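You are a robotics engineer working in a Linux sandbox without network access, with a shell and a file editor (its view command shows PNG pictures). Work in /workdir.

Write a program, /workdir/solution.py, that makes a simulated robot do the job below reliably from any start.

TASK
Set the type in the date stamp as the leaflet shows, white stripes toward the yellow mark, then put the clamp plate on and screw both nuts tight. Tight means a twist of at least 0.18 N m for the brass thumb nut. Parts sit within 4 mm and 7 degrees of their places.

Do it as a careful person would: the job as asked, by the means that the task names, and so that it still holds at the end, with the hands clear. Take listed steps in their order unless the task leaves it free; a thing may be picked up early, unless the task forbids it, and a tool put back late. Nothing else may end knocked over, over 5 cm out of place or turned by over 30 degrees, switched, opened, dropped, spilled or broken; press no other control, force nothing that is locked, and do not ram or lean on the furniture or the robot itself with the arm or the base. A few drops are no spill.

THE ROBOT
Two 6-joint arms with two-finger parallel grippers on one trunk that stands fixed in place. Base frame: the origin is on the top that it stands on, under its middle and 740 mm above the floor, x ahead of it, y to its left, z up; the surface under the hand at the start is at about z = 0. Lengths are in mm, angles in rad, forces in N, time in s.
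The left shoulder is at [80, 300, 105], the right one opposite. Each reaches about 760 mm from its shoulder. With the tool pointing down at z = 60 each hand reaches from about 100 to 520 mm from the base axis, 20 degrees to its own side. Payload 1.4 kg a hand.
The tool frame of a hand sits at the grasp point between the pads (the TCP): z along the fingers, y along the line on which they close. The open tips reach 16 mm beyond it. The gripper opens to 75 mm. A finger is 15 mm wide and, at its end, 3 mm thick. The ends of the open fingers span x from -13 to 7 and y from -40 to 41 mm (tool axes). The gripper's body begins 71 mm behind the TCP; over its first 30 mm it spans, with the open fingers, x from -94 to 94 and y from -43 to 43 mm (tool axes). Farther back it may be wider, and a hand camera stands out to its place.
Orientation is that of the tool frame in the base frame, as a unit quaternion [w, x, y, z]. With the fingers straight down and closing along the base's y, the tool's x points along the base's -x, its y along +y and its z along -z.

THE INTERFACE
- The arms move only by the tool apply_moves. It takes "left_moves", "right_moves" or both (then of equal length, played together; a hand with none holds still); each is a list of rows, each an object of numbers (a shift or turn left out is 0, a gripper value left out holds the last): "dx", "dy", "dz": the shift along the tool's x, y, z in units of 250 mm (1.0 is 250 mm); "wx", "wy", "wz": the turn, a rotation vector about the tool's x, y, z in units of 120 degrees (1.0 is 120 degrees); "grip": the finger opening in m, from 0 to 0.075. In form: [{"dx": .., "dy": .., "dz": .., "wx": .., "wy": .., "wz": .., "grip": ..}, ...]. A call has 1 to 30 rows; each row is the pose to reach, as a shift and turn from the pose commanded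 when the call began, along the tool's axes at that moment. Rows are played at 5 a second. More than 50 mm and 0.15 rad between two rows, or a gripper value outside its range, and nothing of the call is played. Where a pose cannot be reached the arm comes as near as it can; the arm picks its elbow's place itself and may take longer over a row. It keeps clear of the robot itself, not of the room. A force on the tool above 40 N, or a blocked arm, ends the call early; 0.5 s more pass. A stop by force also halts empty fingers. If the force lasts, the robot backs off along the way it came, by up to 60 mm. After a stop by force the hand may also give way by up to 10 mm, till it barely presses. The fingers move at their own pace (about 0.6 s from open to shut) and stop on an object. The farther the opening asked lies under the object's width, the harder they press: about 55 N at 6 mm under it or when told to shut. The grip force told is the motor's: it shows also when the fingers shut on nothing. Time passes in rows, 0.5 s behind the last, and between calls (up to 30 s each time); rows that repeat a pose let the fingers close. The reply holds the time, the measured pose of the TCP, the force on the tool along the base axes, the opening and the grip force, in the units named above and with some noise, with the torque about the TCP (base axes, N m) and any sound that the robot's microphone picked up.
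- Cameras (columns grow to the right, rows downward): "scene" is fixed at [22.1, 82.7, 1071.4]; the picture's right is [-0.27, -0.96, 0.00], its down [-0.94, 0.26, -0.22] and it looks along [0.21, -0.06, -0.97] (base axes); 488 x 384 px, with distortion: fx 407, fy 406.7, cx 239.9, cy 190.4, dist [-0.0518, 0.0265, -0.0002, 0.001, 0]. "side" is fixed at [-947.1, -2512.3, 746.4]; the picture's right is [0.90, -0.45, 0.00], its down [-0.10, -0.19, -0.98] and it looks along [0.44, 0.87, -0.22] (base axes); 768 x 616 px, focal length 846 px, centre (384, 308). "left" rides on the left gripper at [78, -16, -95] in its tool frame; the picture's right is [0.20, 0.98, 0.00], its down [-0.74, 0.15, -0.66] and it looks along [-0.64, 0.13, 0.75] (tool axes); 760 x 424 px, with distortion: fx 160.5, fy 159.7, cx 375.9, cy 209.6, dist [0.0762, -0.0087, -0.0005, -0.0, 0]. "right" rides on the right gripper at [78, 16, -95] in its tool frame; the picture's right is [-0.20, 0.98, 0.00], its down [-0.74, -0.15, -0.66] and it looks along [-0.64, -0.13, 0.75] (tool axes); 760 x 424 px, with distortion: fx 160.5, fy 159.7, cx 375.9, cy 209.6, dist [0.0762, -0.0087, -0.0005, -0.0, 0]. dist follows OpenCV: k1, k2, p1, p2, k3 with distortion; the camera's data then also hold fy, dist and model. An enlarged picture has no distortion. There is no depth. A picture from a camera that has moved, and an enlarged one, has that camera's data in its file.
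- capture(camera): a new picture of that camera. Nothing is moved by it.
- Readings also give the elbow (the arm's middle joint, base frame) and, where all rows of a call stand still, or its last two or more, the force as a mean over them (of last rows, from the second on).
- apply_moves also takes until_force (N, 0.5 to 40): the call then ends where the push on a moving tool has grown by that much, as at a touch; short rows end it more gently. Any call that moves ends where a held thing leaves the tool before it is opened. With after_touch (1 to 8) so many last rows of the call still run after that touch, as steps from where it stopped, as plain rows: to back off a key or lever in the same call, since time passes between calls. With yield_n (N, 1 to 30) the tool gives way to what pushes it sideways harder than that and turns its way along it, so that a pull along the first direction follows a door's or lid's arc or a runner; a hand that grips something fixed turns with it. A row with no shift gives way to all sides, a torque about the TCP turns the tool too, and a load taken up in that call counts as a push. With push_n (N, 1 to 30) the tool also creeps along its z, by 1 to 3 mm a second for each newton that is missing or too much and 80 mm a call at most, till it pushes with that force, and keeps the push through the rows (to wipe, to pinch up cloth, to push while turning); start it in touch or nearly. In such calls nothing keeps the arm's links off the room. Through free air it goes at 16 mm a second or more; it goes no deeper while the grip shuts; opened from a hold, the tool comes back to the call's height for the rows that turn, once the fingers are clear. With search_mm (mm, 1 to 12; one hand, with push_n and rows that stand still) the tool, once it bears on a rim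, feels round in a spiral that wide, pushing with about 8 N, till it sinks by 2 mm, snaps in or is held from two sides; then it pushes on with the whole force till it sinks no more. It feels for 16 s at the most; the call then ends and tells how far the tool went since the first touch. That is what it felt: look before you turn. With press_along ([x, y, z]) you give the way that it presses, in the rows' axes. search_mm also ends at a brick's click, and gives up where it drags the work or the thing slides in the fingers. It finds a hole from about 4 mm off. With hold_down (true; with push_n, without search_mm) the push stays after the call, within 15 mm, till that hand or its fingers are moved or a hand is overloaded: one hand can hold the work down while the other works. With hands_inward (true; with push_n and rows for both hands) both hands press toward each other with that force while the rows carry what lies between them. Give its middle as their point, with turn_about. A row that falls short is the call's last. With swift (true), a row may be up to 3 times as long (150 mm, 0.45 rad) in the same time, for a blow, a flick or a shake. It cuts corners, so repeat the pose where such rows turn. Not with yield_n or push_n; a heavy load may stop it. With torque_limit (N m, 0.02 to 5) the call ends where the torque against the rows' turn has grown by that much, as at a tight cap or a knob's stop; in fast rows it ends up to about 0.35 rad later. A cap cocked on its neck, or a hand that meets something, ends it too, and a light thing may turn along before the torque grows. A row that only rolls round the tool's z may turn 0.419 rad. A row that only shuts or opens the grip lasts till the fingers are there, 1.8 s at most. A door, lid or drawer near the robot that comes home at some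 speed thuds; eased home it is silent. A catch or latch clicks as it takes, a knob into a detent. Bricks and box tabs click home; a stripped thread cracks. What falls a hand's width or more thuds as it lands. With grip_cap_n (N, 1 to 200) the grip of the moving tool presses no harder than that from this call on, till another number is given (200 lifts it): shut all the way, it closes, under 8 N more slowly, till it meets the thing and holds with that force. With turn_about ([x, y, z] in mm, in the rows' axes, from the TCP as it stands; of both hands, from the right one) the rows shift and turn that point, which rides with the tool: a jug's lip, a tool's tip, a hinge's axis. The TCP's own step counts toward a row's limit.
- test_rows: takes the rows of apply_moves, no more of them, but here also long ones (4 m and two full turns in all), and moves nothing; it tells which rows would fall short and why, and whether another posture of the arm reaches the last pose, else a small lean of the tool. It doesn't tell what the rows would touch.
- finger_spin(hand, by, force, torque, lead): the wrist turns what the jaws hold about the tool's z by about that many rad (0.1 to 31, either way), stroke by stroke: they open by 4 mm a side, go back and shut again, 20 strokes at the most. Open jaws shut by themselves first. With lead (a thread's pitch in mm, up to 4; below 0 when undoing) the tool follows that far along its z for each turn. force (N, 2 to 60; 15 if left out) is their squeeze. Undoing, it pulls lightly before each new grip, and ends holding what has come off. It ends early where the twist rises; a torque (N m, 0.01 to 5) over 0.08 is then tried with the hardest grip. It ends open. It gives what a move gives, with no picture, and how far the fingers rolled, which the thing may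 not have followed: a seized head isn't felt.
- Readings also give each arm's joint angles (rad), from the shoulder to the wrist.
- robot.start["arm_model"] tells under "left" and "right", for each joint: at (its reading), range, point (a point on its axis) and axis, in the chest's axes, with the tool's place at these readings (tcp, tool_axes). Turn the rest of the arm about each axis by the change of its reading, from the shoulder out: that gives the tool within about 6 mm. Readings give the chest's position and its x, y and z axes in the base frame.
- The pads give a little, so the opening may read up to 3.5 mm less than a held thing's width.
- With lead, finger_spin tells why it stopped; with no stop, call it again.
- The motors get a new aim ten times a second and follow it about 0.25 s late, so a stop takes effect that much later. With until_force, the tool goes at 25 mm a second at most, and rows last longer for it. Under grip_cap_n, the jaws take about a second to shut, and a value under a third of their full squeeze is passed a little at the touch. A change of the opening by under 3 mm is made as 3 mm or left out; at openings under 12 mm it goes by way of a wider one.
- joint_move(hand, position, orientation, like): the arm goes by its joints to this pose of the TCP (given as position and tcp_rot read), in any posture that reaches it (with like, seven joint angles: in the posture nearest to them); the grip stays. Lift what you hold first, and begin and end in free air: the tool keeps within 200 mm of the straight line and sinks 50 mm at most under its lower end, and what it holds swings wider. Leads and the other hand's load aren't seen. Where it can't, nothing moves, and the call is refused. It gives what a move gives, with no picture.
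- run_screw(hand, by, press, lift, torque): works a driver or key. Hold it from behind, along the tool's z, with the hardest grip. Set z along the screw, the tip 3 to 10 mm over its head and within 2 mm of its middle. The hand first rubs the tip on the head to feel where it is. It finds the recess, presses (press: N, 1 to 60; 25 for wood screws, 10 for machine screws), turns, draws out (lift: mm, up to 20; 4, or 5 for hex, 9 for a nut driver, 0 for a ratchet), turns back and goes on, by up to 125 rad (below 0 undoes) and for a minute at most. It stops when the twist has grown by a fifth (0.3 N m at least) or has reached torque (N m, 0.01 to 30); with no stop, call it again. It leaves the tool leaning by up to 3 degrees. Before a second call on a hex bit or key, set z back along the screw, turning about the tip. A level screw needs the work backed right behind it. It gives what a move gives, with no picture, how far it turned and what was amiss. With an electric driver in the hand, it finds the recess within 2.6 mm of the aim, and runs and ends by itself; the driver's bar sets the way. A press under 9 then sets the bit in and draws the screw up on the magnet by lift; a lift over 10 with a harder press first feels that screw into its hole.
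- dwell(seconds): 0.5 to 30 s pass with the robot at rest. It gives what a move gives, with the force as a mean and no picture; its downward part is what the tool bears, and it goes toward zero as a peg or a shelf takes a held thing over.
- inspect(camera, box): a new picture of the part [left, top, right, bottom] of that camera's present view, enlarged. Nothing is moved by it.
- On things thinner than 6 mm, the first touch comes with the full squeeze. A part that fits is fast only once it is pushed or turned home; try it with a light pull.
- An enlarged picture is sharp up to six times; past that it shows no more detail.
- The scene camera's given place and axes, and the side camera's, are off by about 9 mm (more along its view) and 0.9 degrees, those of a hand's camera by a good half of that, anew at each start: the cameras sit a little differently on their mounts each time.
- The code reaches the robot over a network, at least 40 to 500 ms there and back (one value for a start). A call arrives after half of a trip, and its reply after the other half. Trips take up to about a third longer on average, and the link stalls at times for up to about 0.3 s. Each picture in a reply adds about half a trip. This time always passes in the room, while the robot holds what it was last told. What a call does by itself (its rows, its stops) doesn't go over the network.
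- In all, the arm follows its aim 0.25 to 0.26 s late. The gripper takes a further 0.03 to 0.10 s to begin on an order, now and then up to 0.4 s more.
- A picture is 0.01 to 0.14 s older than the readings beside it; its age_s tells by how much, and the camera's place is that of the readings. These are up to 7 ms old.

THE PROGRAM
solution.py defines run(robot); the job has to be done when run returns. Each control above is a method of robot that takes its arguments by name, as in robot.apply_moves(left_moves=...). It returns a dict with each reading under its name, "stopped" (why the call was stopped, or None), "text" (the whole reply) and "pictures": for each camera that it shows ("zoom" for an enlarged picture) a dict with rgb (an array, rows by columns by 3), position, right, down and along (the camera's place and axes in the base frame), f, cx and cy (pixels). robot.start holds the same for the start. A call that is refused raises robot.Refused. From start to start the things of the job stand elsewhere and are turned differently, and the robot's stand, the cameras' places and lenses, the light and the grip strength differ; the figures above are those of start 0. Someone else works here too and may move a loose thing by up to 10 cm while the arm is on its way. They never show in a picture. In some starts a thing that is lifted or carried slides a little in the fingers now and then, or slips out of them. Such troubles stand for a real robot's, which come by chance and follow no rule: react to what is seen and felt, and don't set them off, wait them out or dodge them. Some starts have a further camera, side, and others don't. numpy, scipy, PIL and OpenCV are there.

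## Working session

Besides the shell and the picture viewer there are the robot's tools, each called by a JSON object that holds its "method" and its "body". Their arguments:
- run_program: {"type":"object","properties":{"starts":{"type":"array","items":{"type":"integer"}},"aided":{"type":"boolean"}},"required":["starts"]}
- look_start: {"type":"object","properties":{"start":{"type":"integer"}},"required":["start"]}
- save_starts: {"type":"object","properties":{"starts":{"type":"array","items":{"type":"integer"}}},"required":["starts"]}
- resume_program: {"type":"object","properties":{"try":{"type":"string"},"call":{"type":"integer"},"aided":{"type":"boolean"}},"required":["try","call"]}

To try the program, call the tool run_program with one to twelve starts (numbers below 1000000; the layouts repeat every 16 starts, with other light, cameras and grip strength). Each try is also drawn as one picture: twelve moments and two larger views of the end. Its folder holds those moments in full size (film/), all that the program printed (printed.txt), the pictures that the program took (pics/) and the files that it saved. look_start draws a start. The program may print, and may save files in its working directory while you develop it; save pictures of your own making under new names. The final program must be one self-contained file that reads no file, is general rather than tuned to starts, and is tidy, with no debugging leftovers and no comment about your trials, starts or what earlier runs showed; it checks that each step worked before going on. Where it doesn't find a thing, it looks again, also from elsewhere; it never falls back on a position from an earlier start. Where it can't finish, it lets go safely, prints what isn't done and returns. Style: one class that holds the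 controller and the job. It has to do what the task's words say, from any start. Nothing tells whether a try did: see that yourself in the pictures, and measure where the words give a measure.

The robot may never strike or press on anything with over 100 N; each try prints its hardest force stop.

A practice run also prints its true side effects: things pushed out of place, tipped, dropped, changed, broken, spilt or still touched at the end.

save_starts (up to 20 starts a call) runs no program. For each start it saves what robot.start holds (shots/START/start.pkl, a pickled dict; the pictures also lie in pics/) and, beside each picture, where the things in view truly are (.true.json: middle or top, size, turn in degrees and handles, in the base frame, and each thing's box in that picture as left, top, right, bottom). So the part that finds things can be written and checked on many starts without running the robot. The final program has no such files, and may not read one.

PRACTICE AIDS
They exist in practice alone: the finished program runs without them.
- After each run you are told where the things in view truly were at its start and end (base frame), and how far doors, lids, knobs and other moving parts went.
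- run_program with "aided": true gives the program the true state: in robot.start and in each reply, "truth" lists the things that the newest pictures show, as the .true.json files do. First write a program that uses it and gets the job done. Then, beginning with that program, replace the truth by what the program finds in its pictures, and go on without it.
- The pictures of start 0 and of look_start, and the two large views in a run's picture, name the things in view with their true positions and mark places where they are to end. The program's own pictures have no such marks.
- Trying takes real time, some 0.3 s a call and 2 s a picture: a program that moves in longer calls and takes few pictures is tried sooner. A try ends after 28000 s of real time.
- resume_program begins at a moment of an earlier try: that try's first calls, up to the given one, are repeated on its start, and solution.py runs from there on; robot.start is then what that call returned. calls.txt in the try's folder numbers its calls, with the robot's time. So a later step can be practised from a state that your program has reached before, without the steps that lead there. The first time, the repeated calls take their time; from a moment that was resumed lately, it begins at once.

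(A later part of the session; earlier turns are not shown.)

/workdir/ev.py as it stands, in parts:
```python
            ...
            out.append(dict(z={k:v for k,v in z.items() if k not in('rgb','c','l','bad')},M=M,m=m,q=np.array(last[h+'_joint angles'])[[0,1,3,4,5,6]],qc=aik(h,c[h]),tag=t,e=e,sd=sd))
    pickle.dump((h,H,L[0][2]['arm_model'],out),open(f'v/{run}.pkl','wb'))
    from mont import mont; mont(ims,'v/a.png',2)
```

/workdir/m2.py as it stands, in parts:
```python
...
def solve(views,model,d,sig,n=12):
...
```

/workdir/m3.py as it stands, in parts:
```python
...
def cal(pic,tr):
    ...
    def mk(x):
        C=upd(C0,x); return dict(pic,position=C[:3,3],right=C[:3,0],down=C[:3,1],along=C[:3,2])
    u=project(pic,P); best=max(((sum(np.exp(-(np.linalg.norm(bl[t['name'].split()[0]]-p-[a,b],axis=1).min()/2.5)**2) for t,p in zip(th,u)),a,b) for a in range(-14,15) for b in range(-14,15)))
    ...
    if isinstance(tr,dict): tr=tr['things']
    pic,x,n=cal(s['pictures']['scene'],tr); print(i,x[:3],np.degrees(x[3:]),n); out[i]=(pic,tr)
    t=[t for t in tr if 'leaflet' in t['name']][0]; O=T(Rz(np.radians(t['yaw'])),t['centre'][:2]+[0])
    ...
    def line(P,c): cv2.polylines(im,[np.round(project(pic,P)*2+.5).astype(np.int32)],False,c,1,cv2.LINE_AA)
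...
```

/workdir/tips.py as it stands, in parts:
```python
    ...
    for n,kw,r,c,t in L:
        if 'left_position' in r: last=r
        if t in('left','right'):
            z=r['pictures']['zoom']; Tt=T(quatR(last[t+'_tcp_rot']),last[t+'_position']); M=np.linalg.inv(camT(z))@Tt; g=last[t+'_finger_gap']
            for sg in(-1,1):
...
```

View /workdir/v/a.png

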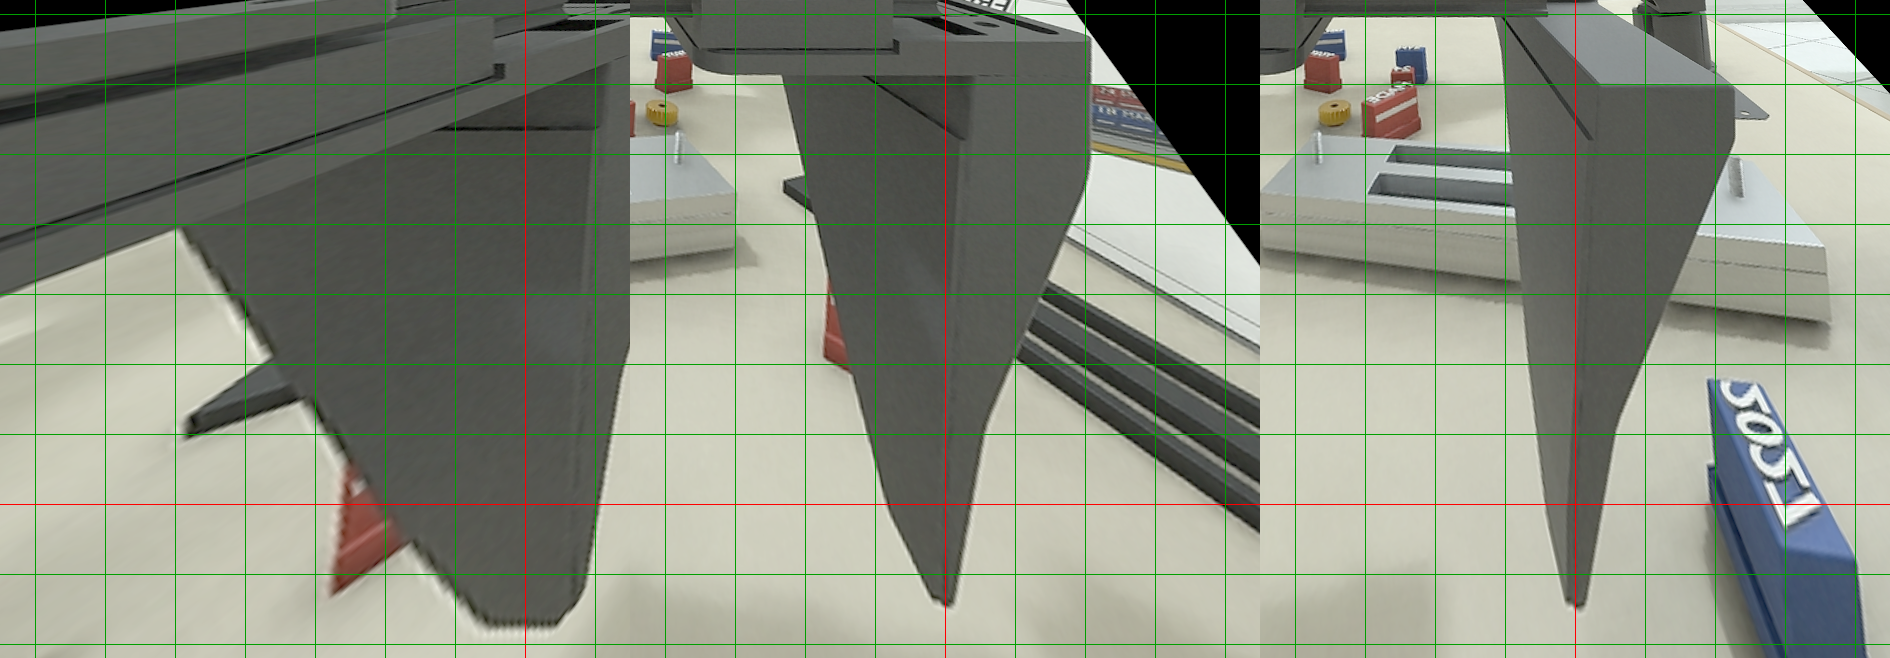

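```bash
mkdir -p /workdir/src && cd /workdir/src && cat > a_math.py <<'E'
"""Set the type in the date stamp, put the clamp plate on and screw both nuts tight.

One Kalman filter holds the poses of the parts together with the errors of the cameras and of the
joint readings; it is fed by fitting the parts' outlines to enlarged pictures.  A small planner
chooses hand and grasp, and sets a part down to take it anew where no single grasp will do.
Lengths are in mm, angles in rad, and poses are 4 x 4 matrices.
"""
import itertools
from types import SimpleNamespace as Record

import cv2
import numpy as np
from numpy.linalg import inv, norm
from scipy.spatial import ConvexHull
from scipy.spatial.transform import Rotation

X, Y, Z = np.eye(3)
SAME = np.eye(4)


# ---------------------------------------------------------------------------------- geometry

def pose(shift=(0, 0, 0), turn=(0, 0, 0)):
    result = np.eye(4)
    result[:3, :3] = cv2.Rodrigues(np.array(turn, float))[0]
    result[:3, 3] = shift
    return result


def moved(frame, step):
    """The frame after a step (shift, rotation vector) along its own axes."""
    return frame @ pose(step[:3], step[3:])


def between(first, second):
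    """The step that takes one frame to another."""
    change = inv(first) @ second
    return np.r_[change[:3, 3], Rotation.from_matrix(change[:3, :3]).as_rotvec()]


def adjoint(local):
    """The matrix that turns a small step of a frame into that of a frame riding on it."""
    result = np.kron(np.eye(2), local[:3, :3].T)
    result[:3, 3:] = local[:3, :3].T @ np.cross(local[:3, 3], np.eye(3))
    return result


def carry(frame, points):
    return np.asarray(points) @ np.swapaxes(frame[..., :3, :3], -1, -2) + frame[..., None, :3, 3]


def unit(vectors):
    return vectors / norm(vectors, axis=-1, keepdims=True)


def spins(count):
    return np.array([pose(turn=2 * np.pi * k / count * Z) for k in range(count)])


def box(xs, ys, zs):
    return np.array(list(itertools.product(xs, ys, zs)), float)


def ring(radius, height, count=24):
    return carry(spins(count), [[radius, 0, height]])[:, 0]


def solid(points):
    """The planes (outward normal, offset) that bound the convex hull of the points."""
    return np.unique(ConvexHull(points).equations.round(5), axis=0)


def entry(planes, eye, points, margin=0.0):
    """Where rays from the eye enter a solid: 1 at the points, infinite where they miss it."""
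    gap = margin - planes @ np.r_[eye, 1]
    rate = (points - eye) @ planes[:, :3].T + 1e-9
    first = np.where(rate < 0, gap / rate, 0).max(-1)
    last = np.where(rate > 0, gap / rate, np.inf).min(-1)
    return np.where(first < last, first, np.inf)


# --------------------------------------------------------------------------------- the robot

UPPER_ARM, FOREARM, WRIST, HAND, OFFSET = 264.0, (245.0, 0.0, 60.0), 73.95, 166.3, 44.0
LINKS = [((0, 0, 0), Z), ((20, 0, 0), Y), ((0, 0, UPPER_ARM), Y), (FOREARM, Y),
         ((WRIST, 0, 0), Z), ((0, 0, 0), X)]
FLANGE = pose((HAND, 0, -OFFSET), np.pi / 2 * Y)
DOWN = pose(turn=np.pi * Y)
JOINT_ZERO = np.array([0, 0, np.pi / 2, 0, np.pi / 2, 0])
JOINT_SIGNS = {"left": (-1, 1, 1, 1, 1, -1), "right": (1, 1, 1, 1, -1, 1)}
# First guess of reading minus command for falling and for rising joints; refined as the arm moves.
JOINT_LAG = 1e-3 * np.array([[5, 15, 5, 7, 7, 7], [-5, -7, -12, -4, -7, -7]])
# A finger's cross sections: z, least and greatest x, thickness.
FINGER = [(16, -5.5, 4.5, 1.8), (12.5, -8.5, 7, 2.3), (-9, -25, 8, 5.8), (-50, -58, 10, 21),
          (-71, -90, 10, 21)]


def arm_frames(base, joints):
    """The frames of the six joints and of the tool, for one posture or many."""
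    joints = np.asarray(joints)
    frames = [base]
    for k, (offset, axis) in enumerate(LINKS):
        angle = joints[..., k, None, None]
        cross = np.pad(np.cross(np.eye(3), axis), (0, 1))
        frames.append(frames[-1] @ (pose(offset) + np.sin(angle) * cross
                                    + (1 - np.cos(angle)) * (cross @ cross)))
    return frames[1:] + [frames[-1] @ FLANGE]


def arm_joints(base, tool):
    """The elbow-up posture for one tool pose or many; NaN beyond the arm's length."""
    along, across = tool[..., :3, 2], tool[..., :3, 0]
    centre = tool[..., :3, 3] - HAND * along - OFFSET * across - base[:3, 3]
    swing = np.arctan2(centre[..., 1], centre[..., 0])
    ahead = np.stack([np.cos(swing), np.sin(swing), 0 * swing], -1)
    aside = np.cross(Z, ahead)
    bend = np.arcsin(np.clip((along * aside).sum(-1), -1, 1))
    pitch = np.arctan2(-along[..., 2], (along * ahead).sum(-1))
    out = norm(centre[..., :2], axis=-1) - LINKS[1][0][0] - WRIST * np.cos(pitch)
    up = centre[..., 2] + WRIST * np.sin(pitch)
    span = np.hypot(out, up)
    cosine = (UPPER_ARM ** 2 + span ** 2 - norm(FOREARM) ** 2) / (2 * UPPER_ARM * span)
    shoulder = np.arctan2(out, up) - np.arccos(np.where(abs(cosine) < 1, cosine, np.nan))
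    forearm = np.arctan2(FOREARM[2], FOREARM[0]) - np.arctan2(
        up - UPPER_ARM * np.cos(shoulder), out - UPPER_ARM * np.sin(shoulder))
    below = -np.sin(pitch)[..., None] * ahead - np.cos(pitch)[..., None] * Z
    roll = np.arctan2((across * np.cross(along, below)).sum(-1), (across * below).sum(-1))
    return np.stack([swing, shoulder, forearm - shoulder, pitch - forearm, bend, roll], -1)


def finger_points(sections, side, gap):
    return np.vstack([box((back, front), side * (gap / 2 + np.array([0, thick])), [z])
                      for z, back, front, thick in sections])


def hand_spheres(side, gap):
    """Spheres (x, y, z, radius) in the tool frame that cover fingers, gripper and camera."""
    finger = [(3.5, 14.5, 1.5), (-4.5, 14.5, 1.5), (4.5, 7, 3), (-3, 7, 3), (-10, 7, 3),
              (4, -4, 4.5), (-6, -4, 4.5), (-17, -4, 4.5), (2, -19, 8), (-12, -19, 8),
              (-26, -19, 8), (0, -38, 12), (-20, -38, 12), (-40, -38, 12), (-4, -58, 14),
              (-34, -58, 14), (-64, -60, 14)]
    spheres = [(x, s * (gap / 2 + 0.8 * r), z, r) for s in (-1, 1) for x, z, r in finger]
    spheres += [(x, y, -90, 23) for x in (-74, -44, -12) for y in (-24, 24)]
    spheres += [(-OFFSET, 0, -128, 40), (10, -8 * side, -132, 16), (45, -12 * side, -118, 16),
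                (80, -16 * side, -97, 20)]
    return np.array(spheres)


# --------------------------------------------------------------------------------- the parts

SLOT_FLOOR, HOLDER_TOP, STUD_TOP, STUD_X, SLOT_Y = 20.0, 30.0, 47.0, 103.0, 15.0
BLOCK_HEIGHT, PLATE_THICKNESS, NUT_HEIGHT = 33.0, 7.0, 14.0
# The leaflet's steps: the red row away from the yellow mark, then the blue one, each from the
# left as seen from the mark.
ROWS = {"red": SLOT_Y, "blue": -SLOT_Y}
BLOCK_LENGTHS = {"year": 36, "month": 28, "day": 19, "word": 46}
# For each kind of edge: the mix of red, green and blue that drops across it from inside to
# outside, and how large a drop is a clear one, as a share of the picture's brightness.
EDGE_KINDS = {"red": ((1, -1.15, 0), 0.15), "blue": ((-1, 0, 1), 0.15),
              "brass": ((0.5, 0.5, -1.25), 0.15), "dark": ((-0.33, -0.33, -0.33), 0.25),
              "hollow": ((-0.33, -0.33, -0.33), 0.07), "rim": ((0.33, 0.33, 0.33), 0.1)}


def tints(rgb, level):
    """For each colour of the parts, where the pixels have it."""
    red, green, blue = np.moveaxis(np.log(rgb + 8), -1, 0)
    return {"red": (red - green > 0.45) & (green - blue < 0.45), "blue": blue - red > 0.25,
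            "brass": (green - blue > 0.7) & (red - green < 0.7),
            "dark": rgb.mean(-1) < 0.65 * level}


def hull_edges(points, kind):
    """Edges of a convex body; each is in outline where just one of its faces is seen."""
    hull = ConvexHull(points)
    faces = hull.equations
    return [(*points[np.delete(hull.simplices[i], k)], faces[i], faces[j],
             faces[i, :3] + faces[j, :3], kind)
            for i, others in enumerate(hull.neighbors) for k, j in enumerate(others)
            if i < j and faces[i, :3] @ faces[j, :3] < 0.999]


def flat_edges(corners, kind):
    """Edges of a polygon that lies in a top face."""
    top, never = np.r_[Z, -corners[0, 2]], np.array([0, 0, 0, -1])
    return [(a, b, top, never, (a + b) / 2 - corners.mean(0), kind)
            for a, b in zip(corners, np.roll(corners, 1, 0))]


def make_shape(colour, bodies, edges, spacing, rounding=0.0):
    """A union of convex bodies with points along its edges."""
    samples = []
    for a, b, *rest in edges:
        count = max(1, round(norm(b - a) / spacing))
        samples += [(a + (b - a) * (k + 0.5) / count, (b - a) / count, *rest) for k in range(count)]
    point, stride, face, other_face, outward, kind = map(np.array, zip(*samples))
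    corners = np.vstack(bodies)
    low, high = corners.min(0) - rounding, corners.max(0) + rounding
    return Record(colour=colour, corners=corners, rounding=rounding, low=low, high=high,
                  centre=(low + high) / 2, radius=norm(high - low) / 2,
                  solids=[solid(body) - [0, 0, 0, rounding] for body in bodies],
                  bounds=solid(corners) - [0, 0, 0, rounding], point=point, stride=stride,
                  face=face, other_face=other_face, outward=outward, kind=kind,
                  grasps=[], rests=[SAME], twins=SAME[None], mark=None)


def make_grasps(closing, width, point, pinch, leans):
    """Grasps that put the tool's point `pinch` on `point`, leaning about the closing line."""
    return [Record(tool=pose(point, turn * Z) @ pose(turn=np.radians(lean) * Y) @ DOWN
                   @ pose(-np.array(pinch)), width=width)
            for turn in closing for lean in leans]


def block_shape(colour, length):
    inner = np.array([-1, 1]) * (length / 2 - 0.8)
    bodies = [box(inner, (-8.2, 8.2), (0.8, 9.2)), box(inner, (-6.2, 6.2), (0.8, BLOCK_HEIGHT - 0.8))]
    shape = make_shape(colour, bodies, [e for b in bodies for e in hull_edges(b, colour)], 1.6, 0.8)
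    leans = (0, -12, 12, 24, 34, 42, 48, -24, -42, 66, -66, 132, -132, 156, -156, 180)
    shape.grasps = (make_grasps((0, np.pi), 14, (0, 0, 23), (-2.5, 0, 8), leans)
                    + make_grasps((np.pi / 2, -np.pi / 2), length, (0, 0, 17), (0, 0, 13), leans))
    lying = [(1.66 * X), (-1.66 * X), (np.pi / 2 * Y), (-np.pi / 2 * Y), (np.pi * X)]
    for turn in lying:
        points = carry(pose(turn=turn), shape.corners)
        shape.rests.append(pose((*-points.mean(0)[:2], 0.8 - points[:, 2].min()), turn))
    shape.mark = Record(y=7.1, half=0.3 * length, z=23.5, plain=(16, 29), height=2.5, mix=(0, 1, 0))
    return shape


def nut_shape():
    body = np.vstack([ring(12.8, 0), ring(12.8, NUT_HEIGHT)])
    edges = hull_edges(body, "brass") + flat_edges(ring(3.3, NUT_HEIGHT, 12), "hollow")
    shape = make_shape("brass", [body], edges, 2)
    shape.grasps = make_grasps([0], 26, (0, 0, 7), (0, 0, 12), (0, -12, 12, 24, 34, 42, 48, -24, -42))
    shape.rests.append(pose((0, 0, 12.8), np.pi / 2 * Y) @ pose(-7 * Z))
    shape.twins = spins(24)
    return shape


def plate_shape():
    spans = [((-122, -66), (-29, 29)), ((66, 122), (-29, 29)), ((-122, 122), (-29, -22.75)),
             ((-122, 122), (22.75, 29)), ((-122, 122), (-7.25, 7.25))]
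    bodies = [box(xs, ys, (0, PLATE_THICKNESS)) for xs, ys in spans]
    shape = make_shape("dark", bodies, [e for b in bodies for e in hull_edges(b, "dark")], 3.5)
    shape.grasps = make_grasps([0], 58, (0, 0, 1.5), (0, 0, 16), (0, -10, 10, 20, -20, 30))
    shape.twins = spins(2)
    return shape


def holder_shape():
    def rectangle(xs, ys):
        return box(xs, ys, [HOLDER_TOP])[[0, 1, 3, 2]]
    edges = flat_edges(rectangle((-122, 122), (-31, 31)), "rim")
    for y in ROWS.values():
        edges += flat_edges(rectangle((-66, 66), (y - 9.8, y + 9.8)), "hollow")
    shape = make_shape("grey", [box((-122, 122), (-31, 31), (0, HOLDER_TOP))], edges, 3)
    shape.grasps = make_grasps((0, np.pi), 62, (0, 0, 8), (-3, 0, 16), (0, -12, 12, 24))
    shape.mark = Record(y=31.3, half=45, z=18, plain=(4,), height=8, mix=(0, 1, -1))
    return shape


def fingertip_shape(gap):
    bodies = [finger_points(FINGER[:3], side, gap) for side in (-1, 1)]
    edges = [e for b in bodies for e in hull_edges(b, "dark") if max(e[0][2], e[1][2]) > 0]
    return make_shape("dark", bodies, edges, 0.8)


def lattice(xs, ys, z, weights):
    """Template points for a search: x, y, z and the weights of greyness and of darkness."""
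    return [(x, y, z, *weights) for x in xs for y in ys]


def slab_template(z, weights):
    xs = np.linspace(-112, 112, 9)
    against = -0.9 * np.array(weights)
    return np.array(lattice(xs, (-24, 0, 24), z, weights) + lattice(xs, (-42, 42), z, against)
                    + lattice((-134, 134), np.linspace(-24, 24, 5), z, against))


def leaflet_template():
    """A pale sheet that slopes up from the table, with dark pictures along its lower part."""
    xs = np.linspace(-190, 190, 11)
    points = lattice(xs, [-112], 0, (-2, 0)) + lattice((-232, 232), (-95, -70), 0, (-2, 0))
    for z, pictures in ((14, ()), (52, (2, 30, 115, 145, 175)), (90, ()), (150, ()), (205, ())):
        y = [-96 + 0.59 * z]
        points += lattice(xs, y, z, (0.7, -0.5 * (z in (14, 90)))) + lattice(pictures, y, z, (0, 2))
    return np.array(points)


LEAFLET = np.vstack([box((-210, 210), (-97, 97), [0]), box((-210, 210), (55, 70), [266])])
POLE_FOOT = np.vstack([ring(50, 0, 12), ring(50, 90, 12)])
POLE = np.vstack([ring(32, 90, 8), ring(26, 750, 8) - 80 * X])


E
cat > b_see.py <<'E'
class DateStampJob:
    """The controller (estimating, seeing, moving, planning) and the job that is done with it."""

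    def __init__(self, robot):
        self.robot = robot
        self.random = np.random.default_rng(0)
        self.covariance = np.zeros((0, 0))
        self.nodes = []
        self.lenses = robot.start["pictures"]
        self.cameras = {"scene": self.add_node(None, self.given_pose(self.lenses["scene"]), 11, 0.012)}
        self.arms = [self.add_arm("left", 1), self.add_arm("right", -1)]
        self.holder = self.add_part("holder", holder_shape(), [])
        self.blocks = []
        for colour, y in ROWS.items():
            x = -sum(BLOCK_LENGTHS.values()) / 2
            for name, length in BLOCK_LENGTHS.items():
                place = pose((x + length / 2, y, SLOT_FLOOR))
                self.blocks.append(self.add_part(f"{colour} {name} block",
                                                 block_shape(colour, length), [place]))
                x += length
        self.plate = self.add_part("clamp plate", plate_shape(), [pose(HOLDER_TOP * Z)])
        studs = [pose((x, 0, HOLDER_TOP + PLATE_THICKNESS)) for x in (-STUD_X, STUD_X)]
        self.nuts = [self.add_part(f"nut {k}", nut_shape(), studs) for k in (1, 2)]
        self.parts = [self.holder, *self.blocks, self.plate, *self.nuts]
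        # Fixed obstacles: bounding planes and the distance to keep from them.
        self.fixtures = {"pole foot": (solid(POLE_FOOT), 6), "pole": (solid(POLE), 10)}
        for arm in self.arms:
            plate = carry(arm.base, box((-37, 37), (-101, 101), (-105, -93)))
            self.fixtures[arm.name + " plate"] = (solid(plate), 3)
        self.leaflet = None
        self.table = None

    # ------------------------------------------------------------------------- estimating

    def add_state(self, deviations):
        known = len(self.covariance)
        self.covariance = np.pad(self.covariance, (0, len(deviations)))
        self.covariance[known:, known:] = np.diag(np.square(deviations))
        return slice(known, known + len(deviations))

    def add_node(self, parent, local, shift_error, turn_error):
        """A frame whose pose on its parent (a part, an arm, or None for the base) is estimated."""
        node = Record(parent=parent, local=local, state=self.add_state(np.repeat([shift_error, turn_error], 3)))
        self.nodes.append(node)
        return node

    def add_part(self, name, shape, places):
        part = self.add_node(None, SAME, 1, 1)
        vars(part).update(name=name, shape=shape, places=places, known=False, facing=0)
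        return part

    def add_arm(self, name, side):
        ranges = np.delete(self.robot.start["arm_model"][name]["range"], 2, 0)
        lowest, highest = np.sort((ranges.T - JOINT_ZERO) * JOINT_SIGNS[name], 0)
        lowest[2] = -1.08    # the elbow stays bent
        arm = Record(name=name, side=side, base=pose((60, 300 * side, 105)), lowest=lowest,
                     highest=highest, offset=np.zeros(6), drift=np.zeros(6),
                     offsets=self.add_state([0.03] * 6), drifts=self.add_state([0.004] * 6),
                     lag=JOINT_LAG.copy(), rising=np.ones(6, int), held=None, home=None)
        self.read(arm, self.robot.start)
        arm.command = arm.aim = arm.extreme = arm.reading
        arm.pictured = (arm.reading, arm.rising)
        arm.mount = pose((77.8, -16.1 * side, -95.1))
        along = unit(np.array([-0.643, 0.1335 * side, 0.7543]))
        right = unit(np.cross(along, Z))
        arm.mount[:3, :3] = np.c_[right, np.cross(along, right), along]
        self.cameras[name] = self.add_node(arm, arm.mount, 4.5, 0.007)
        return arm

    def read(self, arm, reply):
        tool = pose(reply[arm.name + "_position"])
        tool[:3, :3] = Rotation.from_quat(np.roll(reply[arm.name + "_tcp_rot"], -1)).as_matrix()
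        arm.reading = arm_joints(arm.base, tool)
        arm.gap = reply[arm.name + "_finger_gap"]

    @staticmethod
    def posture(arm):
        """The true joint angles as far as they are known."""
        return arm.reading + arm.offset + arm.drift

    def where(self, node):
        """The pose of a part, a camera or an arm's tool in the base frame."""
        if node is None:
            return SAME
        if hasattr(node, "reading"):
            return arm_frames(node.base, self.posture(node))[-1]
        return self.where(node.parent) @ node.local

    def sensitivity(self, node):
        """How that pose changes with the filter's state."""
        result = np.zeros((6, len(self.covariance)))
        if hasattr(node, "reading"):
            *frames, tool = arm_frames(node.base, self.posture(node))
            result[:, node.offsets] = result[:, node.drifts] = np.transpose(
                [adjoint(inv(frame) @ tool)[:, 3:] @ axis for frame, (_, axis) in zip(frames, LINKS)])
        elif node is not None:
            result = adjoint(node.local) @ self.sensitivity(node.parent)
            if node.state is not None:
                result[:, node.state] += np.eye(6)
        return result

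    def expectation(self, part, camera):
        """A part's pose as seen from a camera, with its sensitivity and its covariance."""
        seen = inv(self.where(camera)) @ self.where(part)
        slope = self.sensitivity(part) - adjoint(seen) @ self.sensitivity(camera)
        return seen, slope, slope @ self.covariance @ slope.T

    def loosen(self, part, deviations, forget=False):
        """Add doubt to a part's pose: shifts and turns along and about its parent's axes."""
        if forget:
            self.covariance[part.state] = 0
            self.covariance[:, part.state] = 0
        axes = np.kron(np.eye(2), part.local[:3, :3])
        self.covariance[part.state, part.state] += axes.T @ np.diag(np.square(deviations)) @ axes

    def attach(self, part, parent, place, deviations):
        """Note that a part now rides on `parent`, at about this pose in the base frame."""
        part.parent, part.local, part.known = parent, inv(self.where(parent)) @ place, True
        self.loosen(part, deviations, forget=True)

    def relabel(self, part, twin):
        """Describe a part by a frame in which it looks the same."""
        part.local = part.local @ twin
        self.covariance[part.state] = adjoint(twin) @ self.covariance[part.state]
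        self.covariance[:, part.state] = self.covariance[:, part.state] @ adjoint(twin).T

    def absorb(self, part, camera, fit):
        """The iterated Kalman update with a fitted outline."""
        total = np.zeros(len(self.covariance))
        for _ in range(3):
            seen, slope, spread = self.expectation(part, camera)
            gain = self.covariance @ slope.T @ inv(np.eye(6) + fit.information @ spread)
            step = gain @ (fit.information @ (between(seen, fit.seen) + slope @ total) + fit.pull) - total
            total += step
            for node in self.nodes:
                node.local = moved(node.local, step[node.state])
            for arm in self.arms:
                arm.offset, arm.drift = arm.offset + step[arm.offsets], arm.drift + step[arm.drifts]
        self.covariance -= gain @ fit.information @ slope @ self.covariance
        self.covariance = (self.covariance + self.covariance.T) / 2

    def age(self, arm):
        """Sag and backlash change with the posture and with the way that each joint last went."""
        reading, rising = arm.pictured
        travel = norm(arm.reading - reading)
        kept = np.exp(-travel)
        arm.drift = kept * arm.drift
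        self.covariance[arm.drifts] *= kept
        self.covariance[:, arm.drifts] *= kept
        self.covariance[arm.drifts, arm.drifts] += np.diag(
            0.004 ** 2 * (1 - kept ** 2 + (rising != arm.rising)) + min(travel + 0.0005, 0.0015) ** 2)
        arm.pictured = (arm.reading, arm.rising)

    # ----------------------------------------------------------------------------- seeing

    @staticmethod
    def given_pose(picture):
        result = pose(picture["position"])
        axes = np.c_[picture["right"], picture["down"], picture["along"]]
        result[:3, :3] = Rotation.from_matrix(axes).as_matrix()
        return result

    def lens_pixels(self, name, points):
        """Where points in a camera's frame lie in its plain, distorted picture."""
        lens = self.lenses[name]
        matrix = np.array([[lens["f"], 0, lens["cx"]], [0, lens.get("fy", lens["f"]), lens["cy"]], Z])
        rays = np.c_[np.clip(points[:, :2] / np.maximum(points[:, 2:], 1), -2, 2), np.ones(len(points))]
        return cv2.projectPoints(rays, np.zeros(3), np.zeros(3), matrix,
                                 np.array(lens.get("dist", [0] * 5), float))[0][:, 0]

    def photo(self, name, points=None, border=0):
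        """An undistorted picture of all that a camera sees, or enlarged round some points."""
        camera = self.cameras[name]
        size = np.array(self.lenses[name]["rgb"].shape[1::-1])
        low, high = np.zeros(2), size
        if points is not None:
            points = np.vstack([points + step for step in np.r_[np.eye(3), -np.eye(3)] * border])
            pixels = np.clip(self.lens_pixels(name, carry(inv(self.where(camera)), points)), 0, size)
            half = size * np.clip((np.ptp(pixels, axis=0) / size).max(), 1 / 6, 1) / 2
            middle = np.clip((pixels.min(0) + pixels.max(0)) / 2, half, size - half)
            low, high = middle - half, middle + half
        reply = self.robot.inspect(camera=name, box=[int(v) for v in (*low, *high)])
        picture = reply["pictures"]["zoom"]
        arm = camera.parent
        if arm is not None:
            arm.reading = arm_joints(arm.base, self.given_pose(picture) @ inv(arm.mount))
            self.age(arm)
        rgb = cv2.GaussianBlur(picture["rgb"].astype(np.float32), (0, 0), 0.7)
        return Record(name=name, camera=camera, rgb=rgb, f=picture["f"],
                      level=np.percentile(rgb.mean(2), 65), size=np.array(rgb.shape[1::-1]),
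                      centre=np.array([picture["cx"], picture["cy"]]))

    @staticmethod
    def pixels(view, points):
        return points[..., :2] / np.maximum(points[..., 2:], 1) * view.f + view.centre

    @staticmethod
    def sample(image, pixels):
        grid = pixels.reshape(len(pixels), -1, 2).astype(np.float32)
        values = cv2.remap(image, grid, None, cv2.INTER_LINEAR, borderMode=cv2.BORDER_REPLICATE)
        return values.reshape(pixels.shape[:-1] + image.shape[2:])

    def ground(self, view, pixel, height):
        """The point at that height in the base frame which a pixel shows."""
        camera = self.where(view.camera)
        ray = camera[:3, :3] @ np.r_[(pixel - view.centre) / view.f, 1]
        return camera[:3, 3] + ray * (height - camera[2, 3]) / min(ray[2], -1e-3)

    def behind_robot(self, camera, points, margin=0):
        """Which points a camera can't see for the arms, its own fingers or the pole."""
        eye = self.where(camera)[:3, 3]
        rays, lengths = unit(points - eye), norm(points - eye, axis=1)
        hidden = np.zeros(len(points), bool)
        for name in ("pole", "pole foot"):
            hidden |= entry(self.fixtures[name][0], eye, points, margin) < 1
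        for arm in self.arms:
            centres, radii = self.spheres(arm, self.posture(arm), arm.gap)
            if camera.parent is arm:
                keep = (norm(centres - eye, axis=1) > radii + 55) & (radii > 20)
                centres, radii = centres[keep], radii[keep]
                to_tool = inv(self.where(arm))
                for side, sections in itertools.product((-1, 1), (FINGER[:3], FINGER[2:])):
                    planes = solid(finger_points(sections, side, arm.gap))
                    hidden |= entry(planes @ to_tool, eye, points, 1.2) < 1
            along = rays @ (centres - eye).T
            near = ((centres - eye) ** 2).sum(1) - along ** 2 < (radii + margin) ** 2
            hidden |= (near & (along > 0) & (along < lengths[:, None])).any(1)
        return hidden

    def hidden(self, part, camera, points):
        """Which points are covered, or stand against something of the part's own colour."""
        if part.state is None:
            return np.zeros(len(points), bool)
        eye = self.where(camera)[:3, 3]
        hidden = self.behind_robot(camera, points)
        if "leaflet" in self.fixtures:
            hidden |= entry(self.fixtures["leaflet"][0], eye, points) < 1
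        for other in self.parts:
            if other.known and other is not part:
                to_other = inv(self.where(other))
                limit = np.inf if other.shape.colour == part.shape.colour else 1
                for planes in other.shape.solids:
                    hidden |= entry(planes @ to_other, eye, points, 0.8) < limit
        return hidden

    def outline(self, part, view, seen):
        """The points of a part's outline that a picture should show if it has this pose."""
        shape, eye = part.shape, inv(seen)[:, 3]
        keep = (shape.face @ eye > 0) != (shape.other_face @ eye > 0)
        point, kind = shape.point[keep], shape.kind[keep]
        across = np.cross(unit(point - eye[:3]), shape.stride[keep])
        out = unit(across) * np.sign((across * shape.outward[keep]).sum(1))[:, None]
        point = point + shape.rounding * out
        probe = point + 0.7 * out
        free = np.all([entry(planes, eye[:3], probe) == np.inf for planes in shape.solids], 0)
        in_camera = carry(seen, point)
        pixel = self.pixels(view, in_camera)
        keep = ((free | (kind != shape.colour)) & (in_camera[:, 2] > 15)
                & (pixel > 4).all(1) & (pixel < view.size - 5).all(1))
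        scale = view.f / np.maximum(in_camera[:, 2], 1)
        weight = np.minimum(norm(across, axis=1) * scale / 4, 1)
        whole = weight[free | (kind != shape.colour)].sum()
        keep[keep] = ~self.hidden(part, view.camera, carry(self.where(view.camera) @ seen, probe[keep]))
        normal = (out @ seen[:3, :3].T)[keep, :2]
        scale = scale[keep] / norm(normal, axis=1)
        slope = np.c_[out, np.cross(point, out)][keep] * scale[:, None]
        if shape.colour == "brass":
            slope[:, 5] = 0
        return Record(pixel=pixel[keep], normal=unit(normal), slope=slope, scale=scale,
                      kind=kind[keep], weight=weight[keep], share=weight[keep].sum() / whole)

    def edge_scores(self, view, outline, reach):
        """Along each outline point's normal: how clear an edge is at each pixel, and its exact place."""
        steps = np.arange(-reach - 3, reach + 4)
        normal = outline.normal[:, None, None]
        grid = (outline.pixel[:, None, None] + normal * steps[:, None, None]
                + normal[..., ::-1] * [1, -1] * np.array([[-2], [0], [2]]))
        profile = self.sample(view.rgb, grid).mean(2)
        drop = (profile[:, :-4] + profile[:, 1:-3] - profile[:, 3:-1] - profile[:, 4:]) / (2 * view.level)
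        inside = tints(profile[:, :-6], view.level)
        strength = np.zeros(drop.shape[:2])
        allowed = np.ones((len(drop), 2 * reach + 1), bool)
        for kind, (mix, clear) in EDGE_KINDS.items():
            rows = outline.kind == kind
            strength[rows] = drop[rows] @ mix / clear
            if kind == "rim":
                strength[rows] = np.hypot(strength[rows], drop[rows] @ (-0.9, 0, 1.1) / 0.05)
            if kind in inside:
                allowed[rows] = inside[kind][rows]
        before, here, after = strength[:, :-2], strength[:, 1:-1], strength[:, 2:]
        peak = allowed & (here >= before) & (here > after) & (here > 0.35)
        exact = steps[3:-3] + 0.5 * (before - after) / np.minimum(before - 2 * here + after, -1e-9)
        return np.where(peak, here / (here + 0.7), 0).astype(np.float32), np.where(peak, exact, 0)

    def rough_fit(self, part, view, seen, spread):
        """Search the likely poses for the one whose outline meets most edges."""
        outline = self.outline(part, view, seen)
        if len(outline.pixel) < 12:
            return seen
        wander = np.sqrt(((outline.slope @ spread) * outline.slope).sum(1).mean())
        reach = int(np.clip(4 * wander + 4, 8, 110))
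        scores = self.edge_scores(view, outline, reach)[0]
        weight = 60 * outline.weight / outline.weight.sum()
        mean, cover, firmness = np.zeros(6), 1.5 * spread, inv(spread)
        for blur in np.geomspace(max(wander / 2.5, 1.5), 1.2, 8):
            table = np.minimum(cv2.GaussianBlur(scores, (0, 1), blur) * 2.5 * blur, 0.8)
            steps = mean + self.random.normal(size=(700, 6)) @ np.linalg.cholesky(cover).T
            columns = np.clip(np.rint(steps @ outline.slope.T).astype(int) + reach, 0, 2 * reach)
            merit = table[np.arange(len(table)), columns] @ weight - (steps @ firmness * steps).sum(1) / 4
            best = steps[np.argsort(-merit)[:30]]
            mean, cover = best[:10].mean(0), 1.3 * np.cov(best.T) + 0.05 * cover
        return moved(seen, mean)

    def fit(self, part, view, expected, spread):
        """Fit a part's outline to a picture, near the pose expected; None if it doesn't show."""
        spread = spread + np.diag(np.repeat([0.3, 0.003], 3) ** 2)
        seen, firmness = self.rough_fit(part, view, expected, spread), inv(spread)
        for tolerance in (4, 2.5, 1.5, 1):
            outline = self.outline(part, view, seen)
            if outline.weight.sum() < 8:
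                return None
            scores, places = self.edge_scores(view, outline, 12)
            width = tolerance * np.hypot(0.7, 0.2 * outline.scale)
            best = (scores / (1 + (places / width[:, None] / 1.5) ** 4)).argmax(1)
            score, miss = (table[np.arange(len(best)), best] for table in (scores, places))
            trust = (score > 0) * outline.weight / (0.3 ** 2 + (0.15 * outline.scale) ** 2)
            trust *= min(1, 20 / outline.weight.sum())
            step = np.zeros(6)
            for _ in range(3):
                error = miss - outline.slope @ step
                weighted = outline.slope.T * trust / (1 + (error / width) ** 2) ** 2
                information = weighted @ outline.slope
                step = np.linalg.solve(information + firmness,
                                       weighted @ miss - firmness @ between(expected, seen))
            seen = moved(seen, step)
        error = miss - outline.slope @ step
        offset = between(expected, seen)
        return Record(seen=seen, information=information, pull=weighted @ error, share=outline.share,
                      support=np.average((score > 0) & (abs(error) < 1.5 * width), weights=outline.weight),
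                      surprise=offset @ firmness @ offset, outline=outline)

    @staticmethod
    def convincing(fit):
        return fit is not None and fit.support > 0.62 and fit.share > 0.12 and fit.surprise < 30

    def track(self, part, view):
        """Refine a part's pose from a picture; tells whether it is where it was thought to be."""
        seen, _, spread = self.expectation(part, view.camera)
        fit = self.fit(part, view, seen, spread)
        if not self.convincing(fit):
            return False
        self.absorb(part, view.camera, fit)
        if part.shape.mark:
            self.read_mark(part, view)
        return True

    def read_mark(self, part, view):
        """See on which long side the stripe or yellow mark is, and count that side as -y."""
        mark, place = part.shape.mark, self.where(part)
        seen = inv(self.where(view.camera)) @ place
        eye = inv(seen)[:3, 3]
        side = np.sign(eye[1])
        heights = [*mark.plain, *(mark.z + mark.height * np.linspace(-0.5, 0.5, 5))]
        points = np.array([box(np.linspace(-mark.half, mark.half, 15), [side * mark.y], [z]) for z in heights])
        pixels = self.pixels(view, carry(seen, points))
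        clear = ~self.hidden(part, view.camera, carry(place, points).reshape(-1, 3)).reshape(points.shape[:2])
        clear = (clear & (pixels > 2).all(2) & (pixels < view.size - 3).all(2)).all(0)
        if abs(eye[1]) < mark.y or clear.sum() < 7:
            return
        lengthwise = unit(pixels[-1, -1] - pixels[-1, 0])
        thickness = abs((pixels[-1, 7] - pixels[-5, 7]) @ (lengthwise[::-1] * [1, -1]))
        lines = np.median(np.log(self.sample(view.rgb, pixels[:, clear]) + 8) @ mark.mix, axis=1)
        contrast = lines[-5:].max() - lines[:-5].max()
        vote = (contrast > 0.45 and thickness > 2) * 1 - (contrast < 0.15 and thickness > 4) * 1
        part.facing -= side * vote
        if part.facing < 0 and part.parent is None:
            part.facing *= -1
            self.relabel(part, pose(turn=np.pi * Z))

    def blobs(self, view, colour):
        """Patches of a colour that are about as large as a block or a nut and lie near the table."""
        mask = tints(view.rgb, view.level)[colour].astype(np.uint8)
        eye = self.where(view.camera)[:3, 3]
        join = 2 * int(1.5 * view.f / norm(eye - self.ground(view, view.size / 2, 12)) + 1) + 1
        mask = cv2.morphologyEx(mask, cv2.MORPH_CLOSE, np.ones((join, join), np.uint8))
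        found = []
        for contour in cv2.findContours(mask, cv2.RETR_EXTERNAL, cv2.CHAIN_APPROX_SIMPLE)[0]:
            rim = cv2.convexHull(contour)[:, 0].astype(float)
            middle = (rim.min(0) + rim.max(0)) / 2
            spot = self.ground(view, middle, 12)
            scale = view.f / carry(inv(self.where(view.camera)), [spot])[0, 2]
            area = (cv2.contourArea(contour) + cv2.arcLength(contour, True) / 2) / scale ** 2
            in_reach = min(norm((spot - arm.base[:3, 3])[:2]) for arm in self.arms) < 830 and spot[0] > -130
            printed = entry(self.fixtures["leaflet"][0], eye, spot[None], -8)[0] < 1
            if 70 < area < 6000 and in_reach and not printed:
                found.append(Record(rim=rim, middle=middle, spot=spot, scale=scale))
        return found

    def guesses(self, view, blob, parts):
        """Which of these parts, resting how, would look like the blob: (misfit, part, pose), best first."""
        fan = ring(1, 0)[:, :2]
        extent = (blob.rim @ fan.T).max(0) + 0.5
        to_camera = inv(self.where(view.camera))
        result = []
        for part in parts:
            shape = part.shape
            for rest in shape.rests:
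                places = spins(48) @ rest
                height = carry(rest, [shape.centre])[0, 2]
                places[:, :2, 3] += self.ground(view, blob.middle, height)[:2]
                pixels = self.pixels(view, carry(to_camera @ places, shape.corners))
                excess = extent - (pixels @ fan.T).max(1) - shape.rounding * blob.scale
                shift = excess @ fan * 2 / len(fan)
                excess -= shift @ fan.T
                excess -= np.clip(excess.mean(1, keepdims=True), -1.5, 1.5)
                misfit = excess.std(1) / blob.scale + abs(excess.mean(1)) / blob.scale / 2
                best = misfit.argmin()
                places[best, :3, 3] += (self.ground(view, blob.middle + shift[best], height)
                                        - self.ground(view, blob.middle, height))
                result.append((misfit[best] + 0.25 * (rest is not SAME), part, places[best]))
        return sorted(result, key=lambda guess: guess[0])

    def try_guess(self, part, view, place, error):
        """Fit a part that is supposed to rest at about this place."""
        seen = inv(self.where(view.camera)) @ place
        slope = adjoint(seen) @ self.sensitivity(view.camera)
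        axes = np.kron(np.eye(2), place[:3, :3])
        spread = axes.T @ np.diag(np.square([error, error, 0.5, 0.01, 0.01, error / part.shape.radius])) @ axes
        ray = np.r_[unit(inv(seen)[:3, 3]), 0, 0, 0]
        doubt = slope @ self.covariance @ slope.T
        spread[3:, 3:] += doubt[3:, 3:]
        return self.fit(part, view, seen, spread + 2 * np.outer(ray, ray) * np.trace(doubt[:3, :3]))

    def accept_guess(self, part, view, place, fit):
        """Take over a fit that was made from a guess: the part was moved if it isn't where it was."""
        seen, _, spread = self.expectation(part, view.camera)
        twin = min(spins(2) if part.shape.mark else part.shape.twins,
                   key=lambda twin: norm(between(seen, fit.seen @ twin)[3:]))
        if part.shape.colour == "brass":
            twin = twin @ pose(turn=between(fit.seen @ twin, seen)[5] * Z)
        fit.seen, turn = fit.seen @ twin, adjoint(twin)
        fit.information, fit.pull = turn @ fit.information @ turn.T, turn @ fit.pull
        offset = between(seen, fit.seen)
        doubt = spread + inv(fit.information + np.diag(np.repeat([0.01, 30], 3)))
        if not part.known or offset @ inv(doubt) @ offset > 25:
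            self.attach(part, None, place @ twin, (40, 40, 0.4, 0.004, 0.004, 0.3))
            part.facing = 0
        self.absorb(part, view.camera, fit)
        self.track(part, view)

    def identify(self, view, blob, colour):
        """Make out which part a blob of an enlarged picture is, and take its pose; gives the part."""
        parts = [p for p in self.parts if p.shape.colour == colour and (p.parent is None or not p.known)]
        if colour == "brass":
            parts = sorted(parts, key=lambda p: norm(self.where(p)[:3, 3] - blob.spot) if p.known else 45)[:1]
        trials = []
        for misfit, part, place in self.guesses(view, blob, parts)[:3]:
            fit = self.try_guess(part, view, place, 1.5) if misfit < 2.5 else None
            if self.convincing(fit) and fit.share > 0.55 and fit.support > 0.75:
                trials.append((fit.support - 0.1 * misfit, part, place, fit))
        if not trials:
            return None
        _, part, place, fit = max(trials, key=lambda trial: trial[0])
        self.accept_guess(part, view, place, fit)
        return part

    def scan(self, view, template, cell, yaws):
        """The places on the table at which a template of greyness and darkness matches best."""
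        xs, ys = np.arange(-400, 1150, cell), np.arange(-950, 1000, cell)
        floor = np.stack(np.meshgrid(xs, ys, [0.0], indexing="ij"), -1)[:, :, 0]
        layers = {}
        for z in sorted({0, *template[:, 2]}):
            points = (floor + z * Z).reshape(-1, 3)
            in_camera = carry(inv(self.where(view.camera)), points)
            pixels = self.pixels(view, in_camera)
            shown = (in_camera[:, 2] > 20) & (pixels > 0).all(1) & (pixels < view.size - 1).all(1)
            shown[shown] = ~self.behind_robot(view.camera, points[shown], 10)
            rgb = np.log(self.sample(view.rgb, pixels.reshape(len(xs), -1, 2)) + 8)
            looks = np.stack([rgb[..., 2] - rgb[..., 0], -rgb.mean(2)], -1)
            shown = shown.reshape(looks.shape[:2])
            if z == 0:
                table = np.median(looks[shown & (norm(floor[..., :2] - (280, 50), axis=2) < 320)], axis=0)
            grey, dark = np.moveaxis(np.clip((looks - table - (0.08, 0.45)) / (0.06, 0.25), -1, 1), -1, 0)
            layers[z] = np.stack([np.minimum(grey, -dark), dark]).astype(np.float32) * shown
        rim = int(np.ceil(norm(template[:, :2], axis=1).max() / cell))
        total = np.zeros((len(yaws), len(xs) - 2 * rim, len(ys) - 2 * rim), np.float32)
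        for sums, yaw in zip(total, yaws):
            cells = rim + np.rint(carry(pose(turn=yaw * Z), template[:, :3])[:, :2] / cell).astype(int)
            for (i, j), (z, *weights) in zip(cells, template[:, 2:]):
                for layer, weight in zip(layers[z], weights):
                    if weight:
                        sums += np.float32(weight) * layer[i:i + sums.shape[0], j:j + sums.shape[1]]
        found, apart = [], int(50 / cell)
        for _ in range(4):
            k, i, j = np.unravel_index(total.argmax(), total.shape)
            found.append((total[k, i, j] / abs(template[:, 3:]).sum(),
                          pose((xs[i + rim], ys[j + rim], 0), yaws[k] * Z)))
            total[:, max(i - apart, 0):i + apart, max(j - apart, 0):j + apart] = -np.inf
        return found

    def find_leaflet(self, view):
        """Find the leaflet, which stands with its back to a wall."""
        score, place = self.scan(view, leaflet_template(), 10, np.radians(np.arange(-210, 31, 3)))[0]
        self.leaflet = inv(self.where(view.camera)) @ place
        self.place_leaflet()
        return score

    def place_leaflet(self):
        place = self.where(self.cameras["scene"]) @ self.leaflet
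        self.fixtures["leaflet"] = (solid(LEAFLET) @ inv(place), 14)
        self.fixtures["wall"] = (np.array([[0, -1, 0, 100]]) @ inv(place), 12)

    def discover(self, view):
        """Take a closer look at all that a wide picture shows and that isn't accounted for."""
        for part, weights in ((self.plate, (0, 1)), (self.holder, (1, 0))):
            if not part.known:
                template = slab_template(part.shape.high[2], weights)
                for score, place in self.scan(view, template, 5, np.radians(np.arange(0, 180, 4))):
                    if score > 0.3 and not part.known:
                        close = self.photo(view.name, carry(place, part.shape.corners), 25)
                        fit = self.try_guess(part, close, place, 4)
                        if self.convincing(fit) and fit.share > 0.45:
                            self.accept_guess(part, close, place, fit)
        for colour in ("red", "blue", "brass"):
            for blob in self.blobs(view, colour):
                if not self.explained(view, blob, colour):
                    close = self.photo(view.name, blob.spot[None], 55)
                    for near in self.blobs(close, colour):
                        if not self.explained(close, near, colour):
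                            self.identify(close, near, colour)

    def explained(self, view, blob, colour):
        """Whether a known part of that colour, or the holder's mark, lies where the blob is."""
        eye = self.where(view.camera)[:3, 3]
        return any(entry(part.shape.bounds @ inv(self.where(part)), eye, blob.spot[None], 2)[0] < np.inf
                   for part in self.parts if part.known
                   and (part.shape.colour == colour or (part is self.holder and colour == "brass")))

    def look(self, name, *parts):
        """Picture some parts and refine their poses; tells whether the first one was made out."""
        camera = self.cameras[name]
        doubt = max(np.trace(self.expectation(part, camera)[2][:3, :3]) for part in parts) ** 0.5
        points = np.vstack([carry(self.where(part), part.shape.corners) for part in parts])
        view = self.photo(name, points, 10 + 2 * doubt)
        return [self.observe(part, view) for part in parts][0]

    def observe(self, part, view):
        """Refine a part's pose, also if it lies a little way off."""
        if self.track(part, view):
            return True
        colour = part.shape.colour
        if part.parent is None and colour in ("red", "blue", "brass"):
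            blobs = sorted(self.blobs(view, colour), key=lambda b: norm(b.spot - self.where(part)[:3, 3]))
            return any(self.identify(view, blob, colour) is part for blob in blobs[:3])
        return False

    def spheres(self, arm, joints, gap):
        """Centres and radii of spheres that cover an arm, for one posture or many."""
        frames = arm_frames(arm.base, joints)
        hand = hand_spheres(arm.side, gap)
        links = [(frames[6], hand),
                 (frames[3], np.array([(WRIST, 0, 8, 40), (WRIST, 0, -20, 34), (0, 0, 0, 40)])),
                 (frames[2], np.array([(x, 0, 60, 36) for x in (50, 95, 140, 185)] + [(15, 0, 35, 48)])),
                 (frames[1], np.array([(0, 0, z, 36) for z in (0, 50, 100, 150, 200)] + [(0, 0, 255, 50)])),
                 (frames[0], np.array([(0, 0, -62, 40)]))]
        return (np.concatenate([carry(frame, balls[:, :3]) for frame, balls in links], -2),
                np.concatenate([balls[:, 3] for _, balls in links]))
E
cd /workdir && cat > off.py <<'E'
# offline helpers: fake robot that crops a stored picture
import sys,pickle,glob,json,numpy as np,cv2,time
import types
def load(parts='ab'):
    src=''.join(open(f).read() for f in sorted(glob.glob('/workdir/src/[%s]_*.py'%parts)))
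    m=types.ModuleType('job'); open('/workdir/v/_job.py','w').write(src); exec(compile(src,'/workdir/v/_job.py','exec'),m.__dict__); return m
np.set_printoptions(precision=2,suppress=True,linewidth=170)
class Fake:
    def __init__(s,start): s.start=start; s.next=None
    def inspect(s,camera,box):
        if s.next is not None: return {'pictures':{'zoom':s.next}}
        p=s.start['pictures'][camera]; K=np.array([[p['f'],0,p['cx']],[0,p['fy'],p['cy']],[0,0,1]])
        return {'pictures':{'zoom':dict(p,rgb=cv2.undistort(p['rgb'],K,np.array(p['dist'],float)))}}
def truth(i):
    t=json.load(open(glob.glob(f'/workdir/shots/{i%16}/pics/*scene*.true.json')[0])); return t['things'] if isinstance(t,dict) else t
def show(view,fits=(),scale=1):
    im=np.clip(view.rgb,0,255).astype(np.uint8)[...,::-1].copy()
    for f in fits:
        if f is not None:
            for p in f.outline.pixel: cv2.circle(im,(int(p[0]*16),int(p[1]*16)),14,(0,255,0),-1,cv2.LINE_AA,4)
    return im
E
cat > t1.py <<'E'
from off import *
J=load()
cal=pickle.load(open('v/cal.pkl','rb'))
for i in range(16):
    s=pickle.load(open(f'shots/{i}/start.pkl','rb')); j=J.DateStampJob(Fake(s)); j.cameras['scene'].local=j.given_pose(cal[i][0])
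    t0=time.time(); v=j.photo('scene'); sc=j.find_leaflet(v); tr={t['name']:t for t in truth(i)}
    def err(M,t,mod=360): return np.r_[M[:2,3]-t['centre'][:2],(np.degrees(np.arctan2(M[1,0],M[0,0]))-t['yaw']+mod/2)%mod-mod/2].round().astype(int)
    print(i,'leaf %.2f'%sc,err(j.where(v.camera)@j.leaflet,tr['date stamp leaflet']),'%.1fs'%(time.time()-t0),end=' ')
    for part,w,n in((j.plate,(0,1),'clamp plate'),(j.holder,(1,0),'type holder')):
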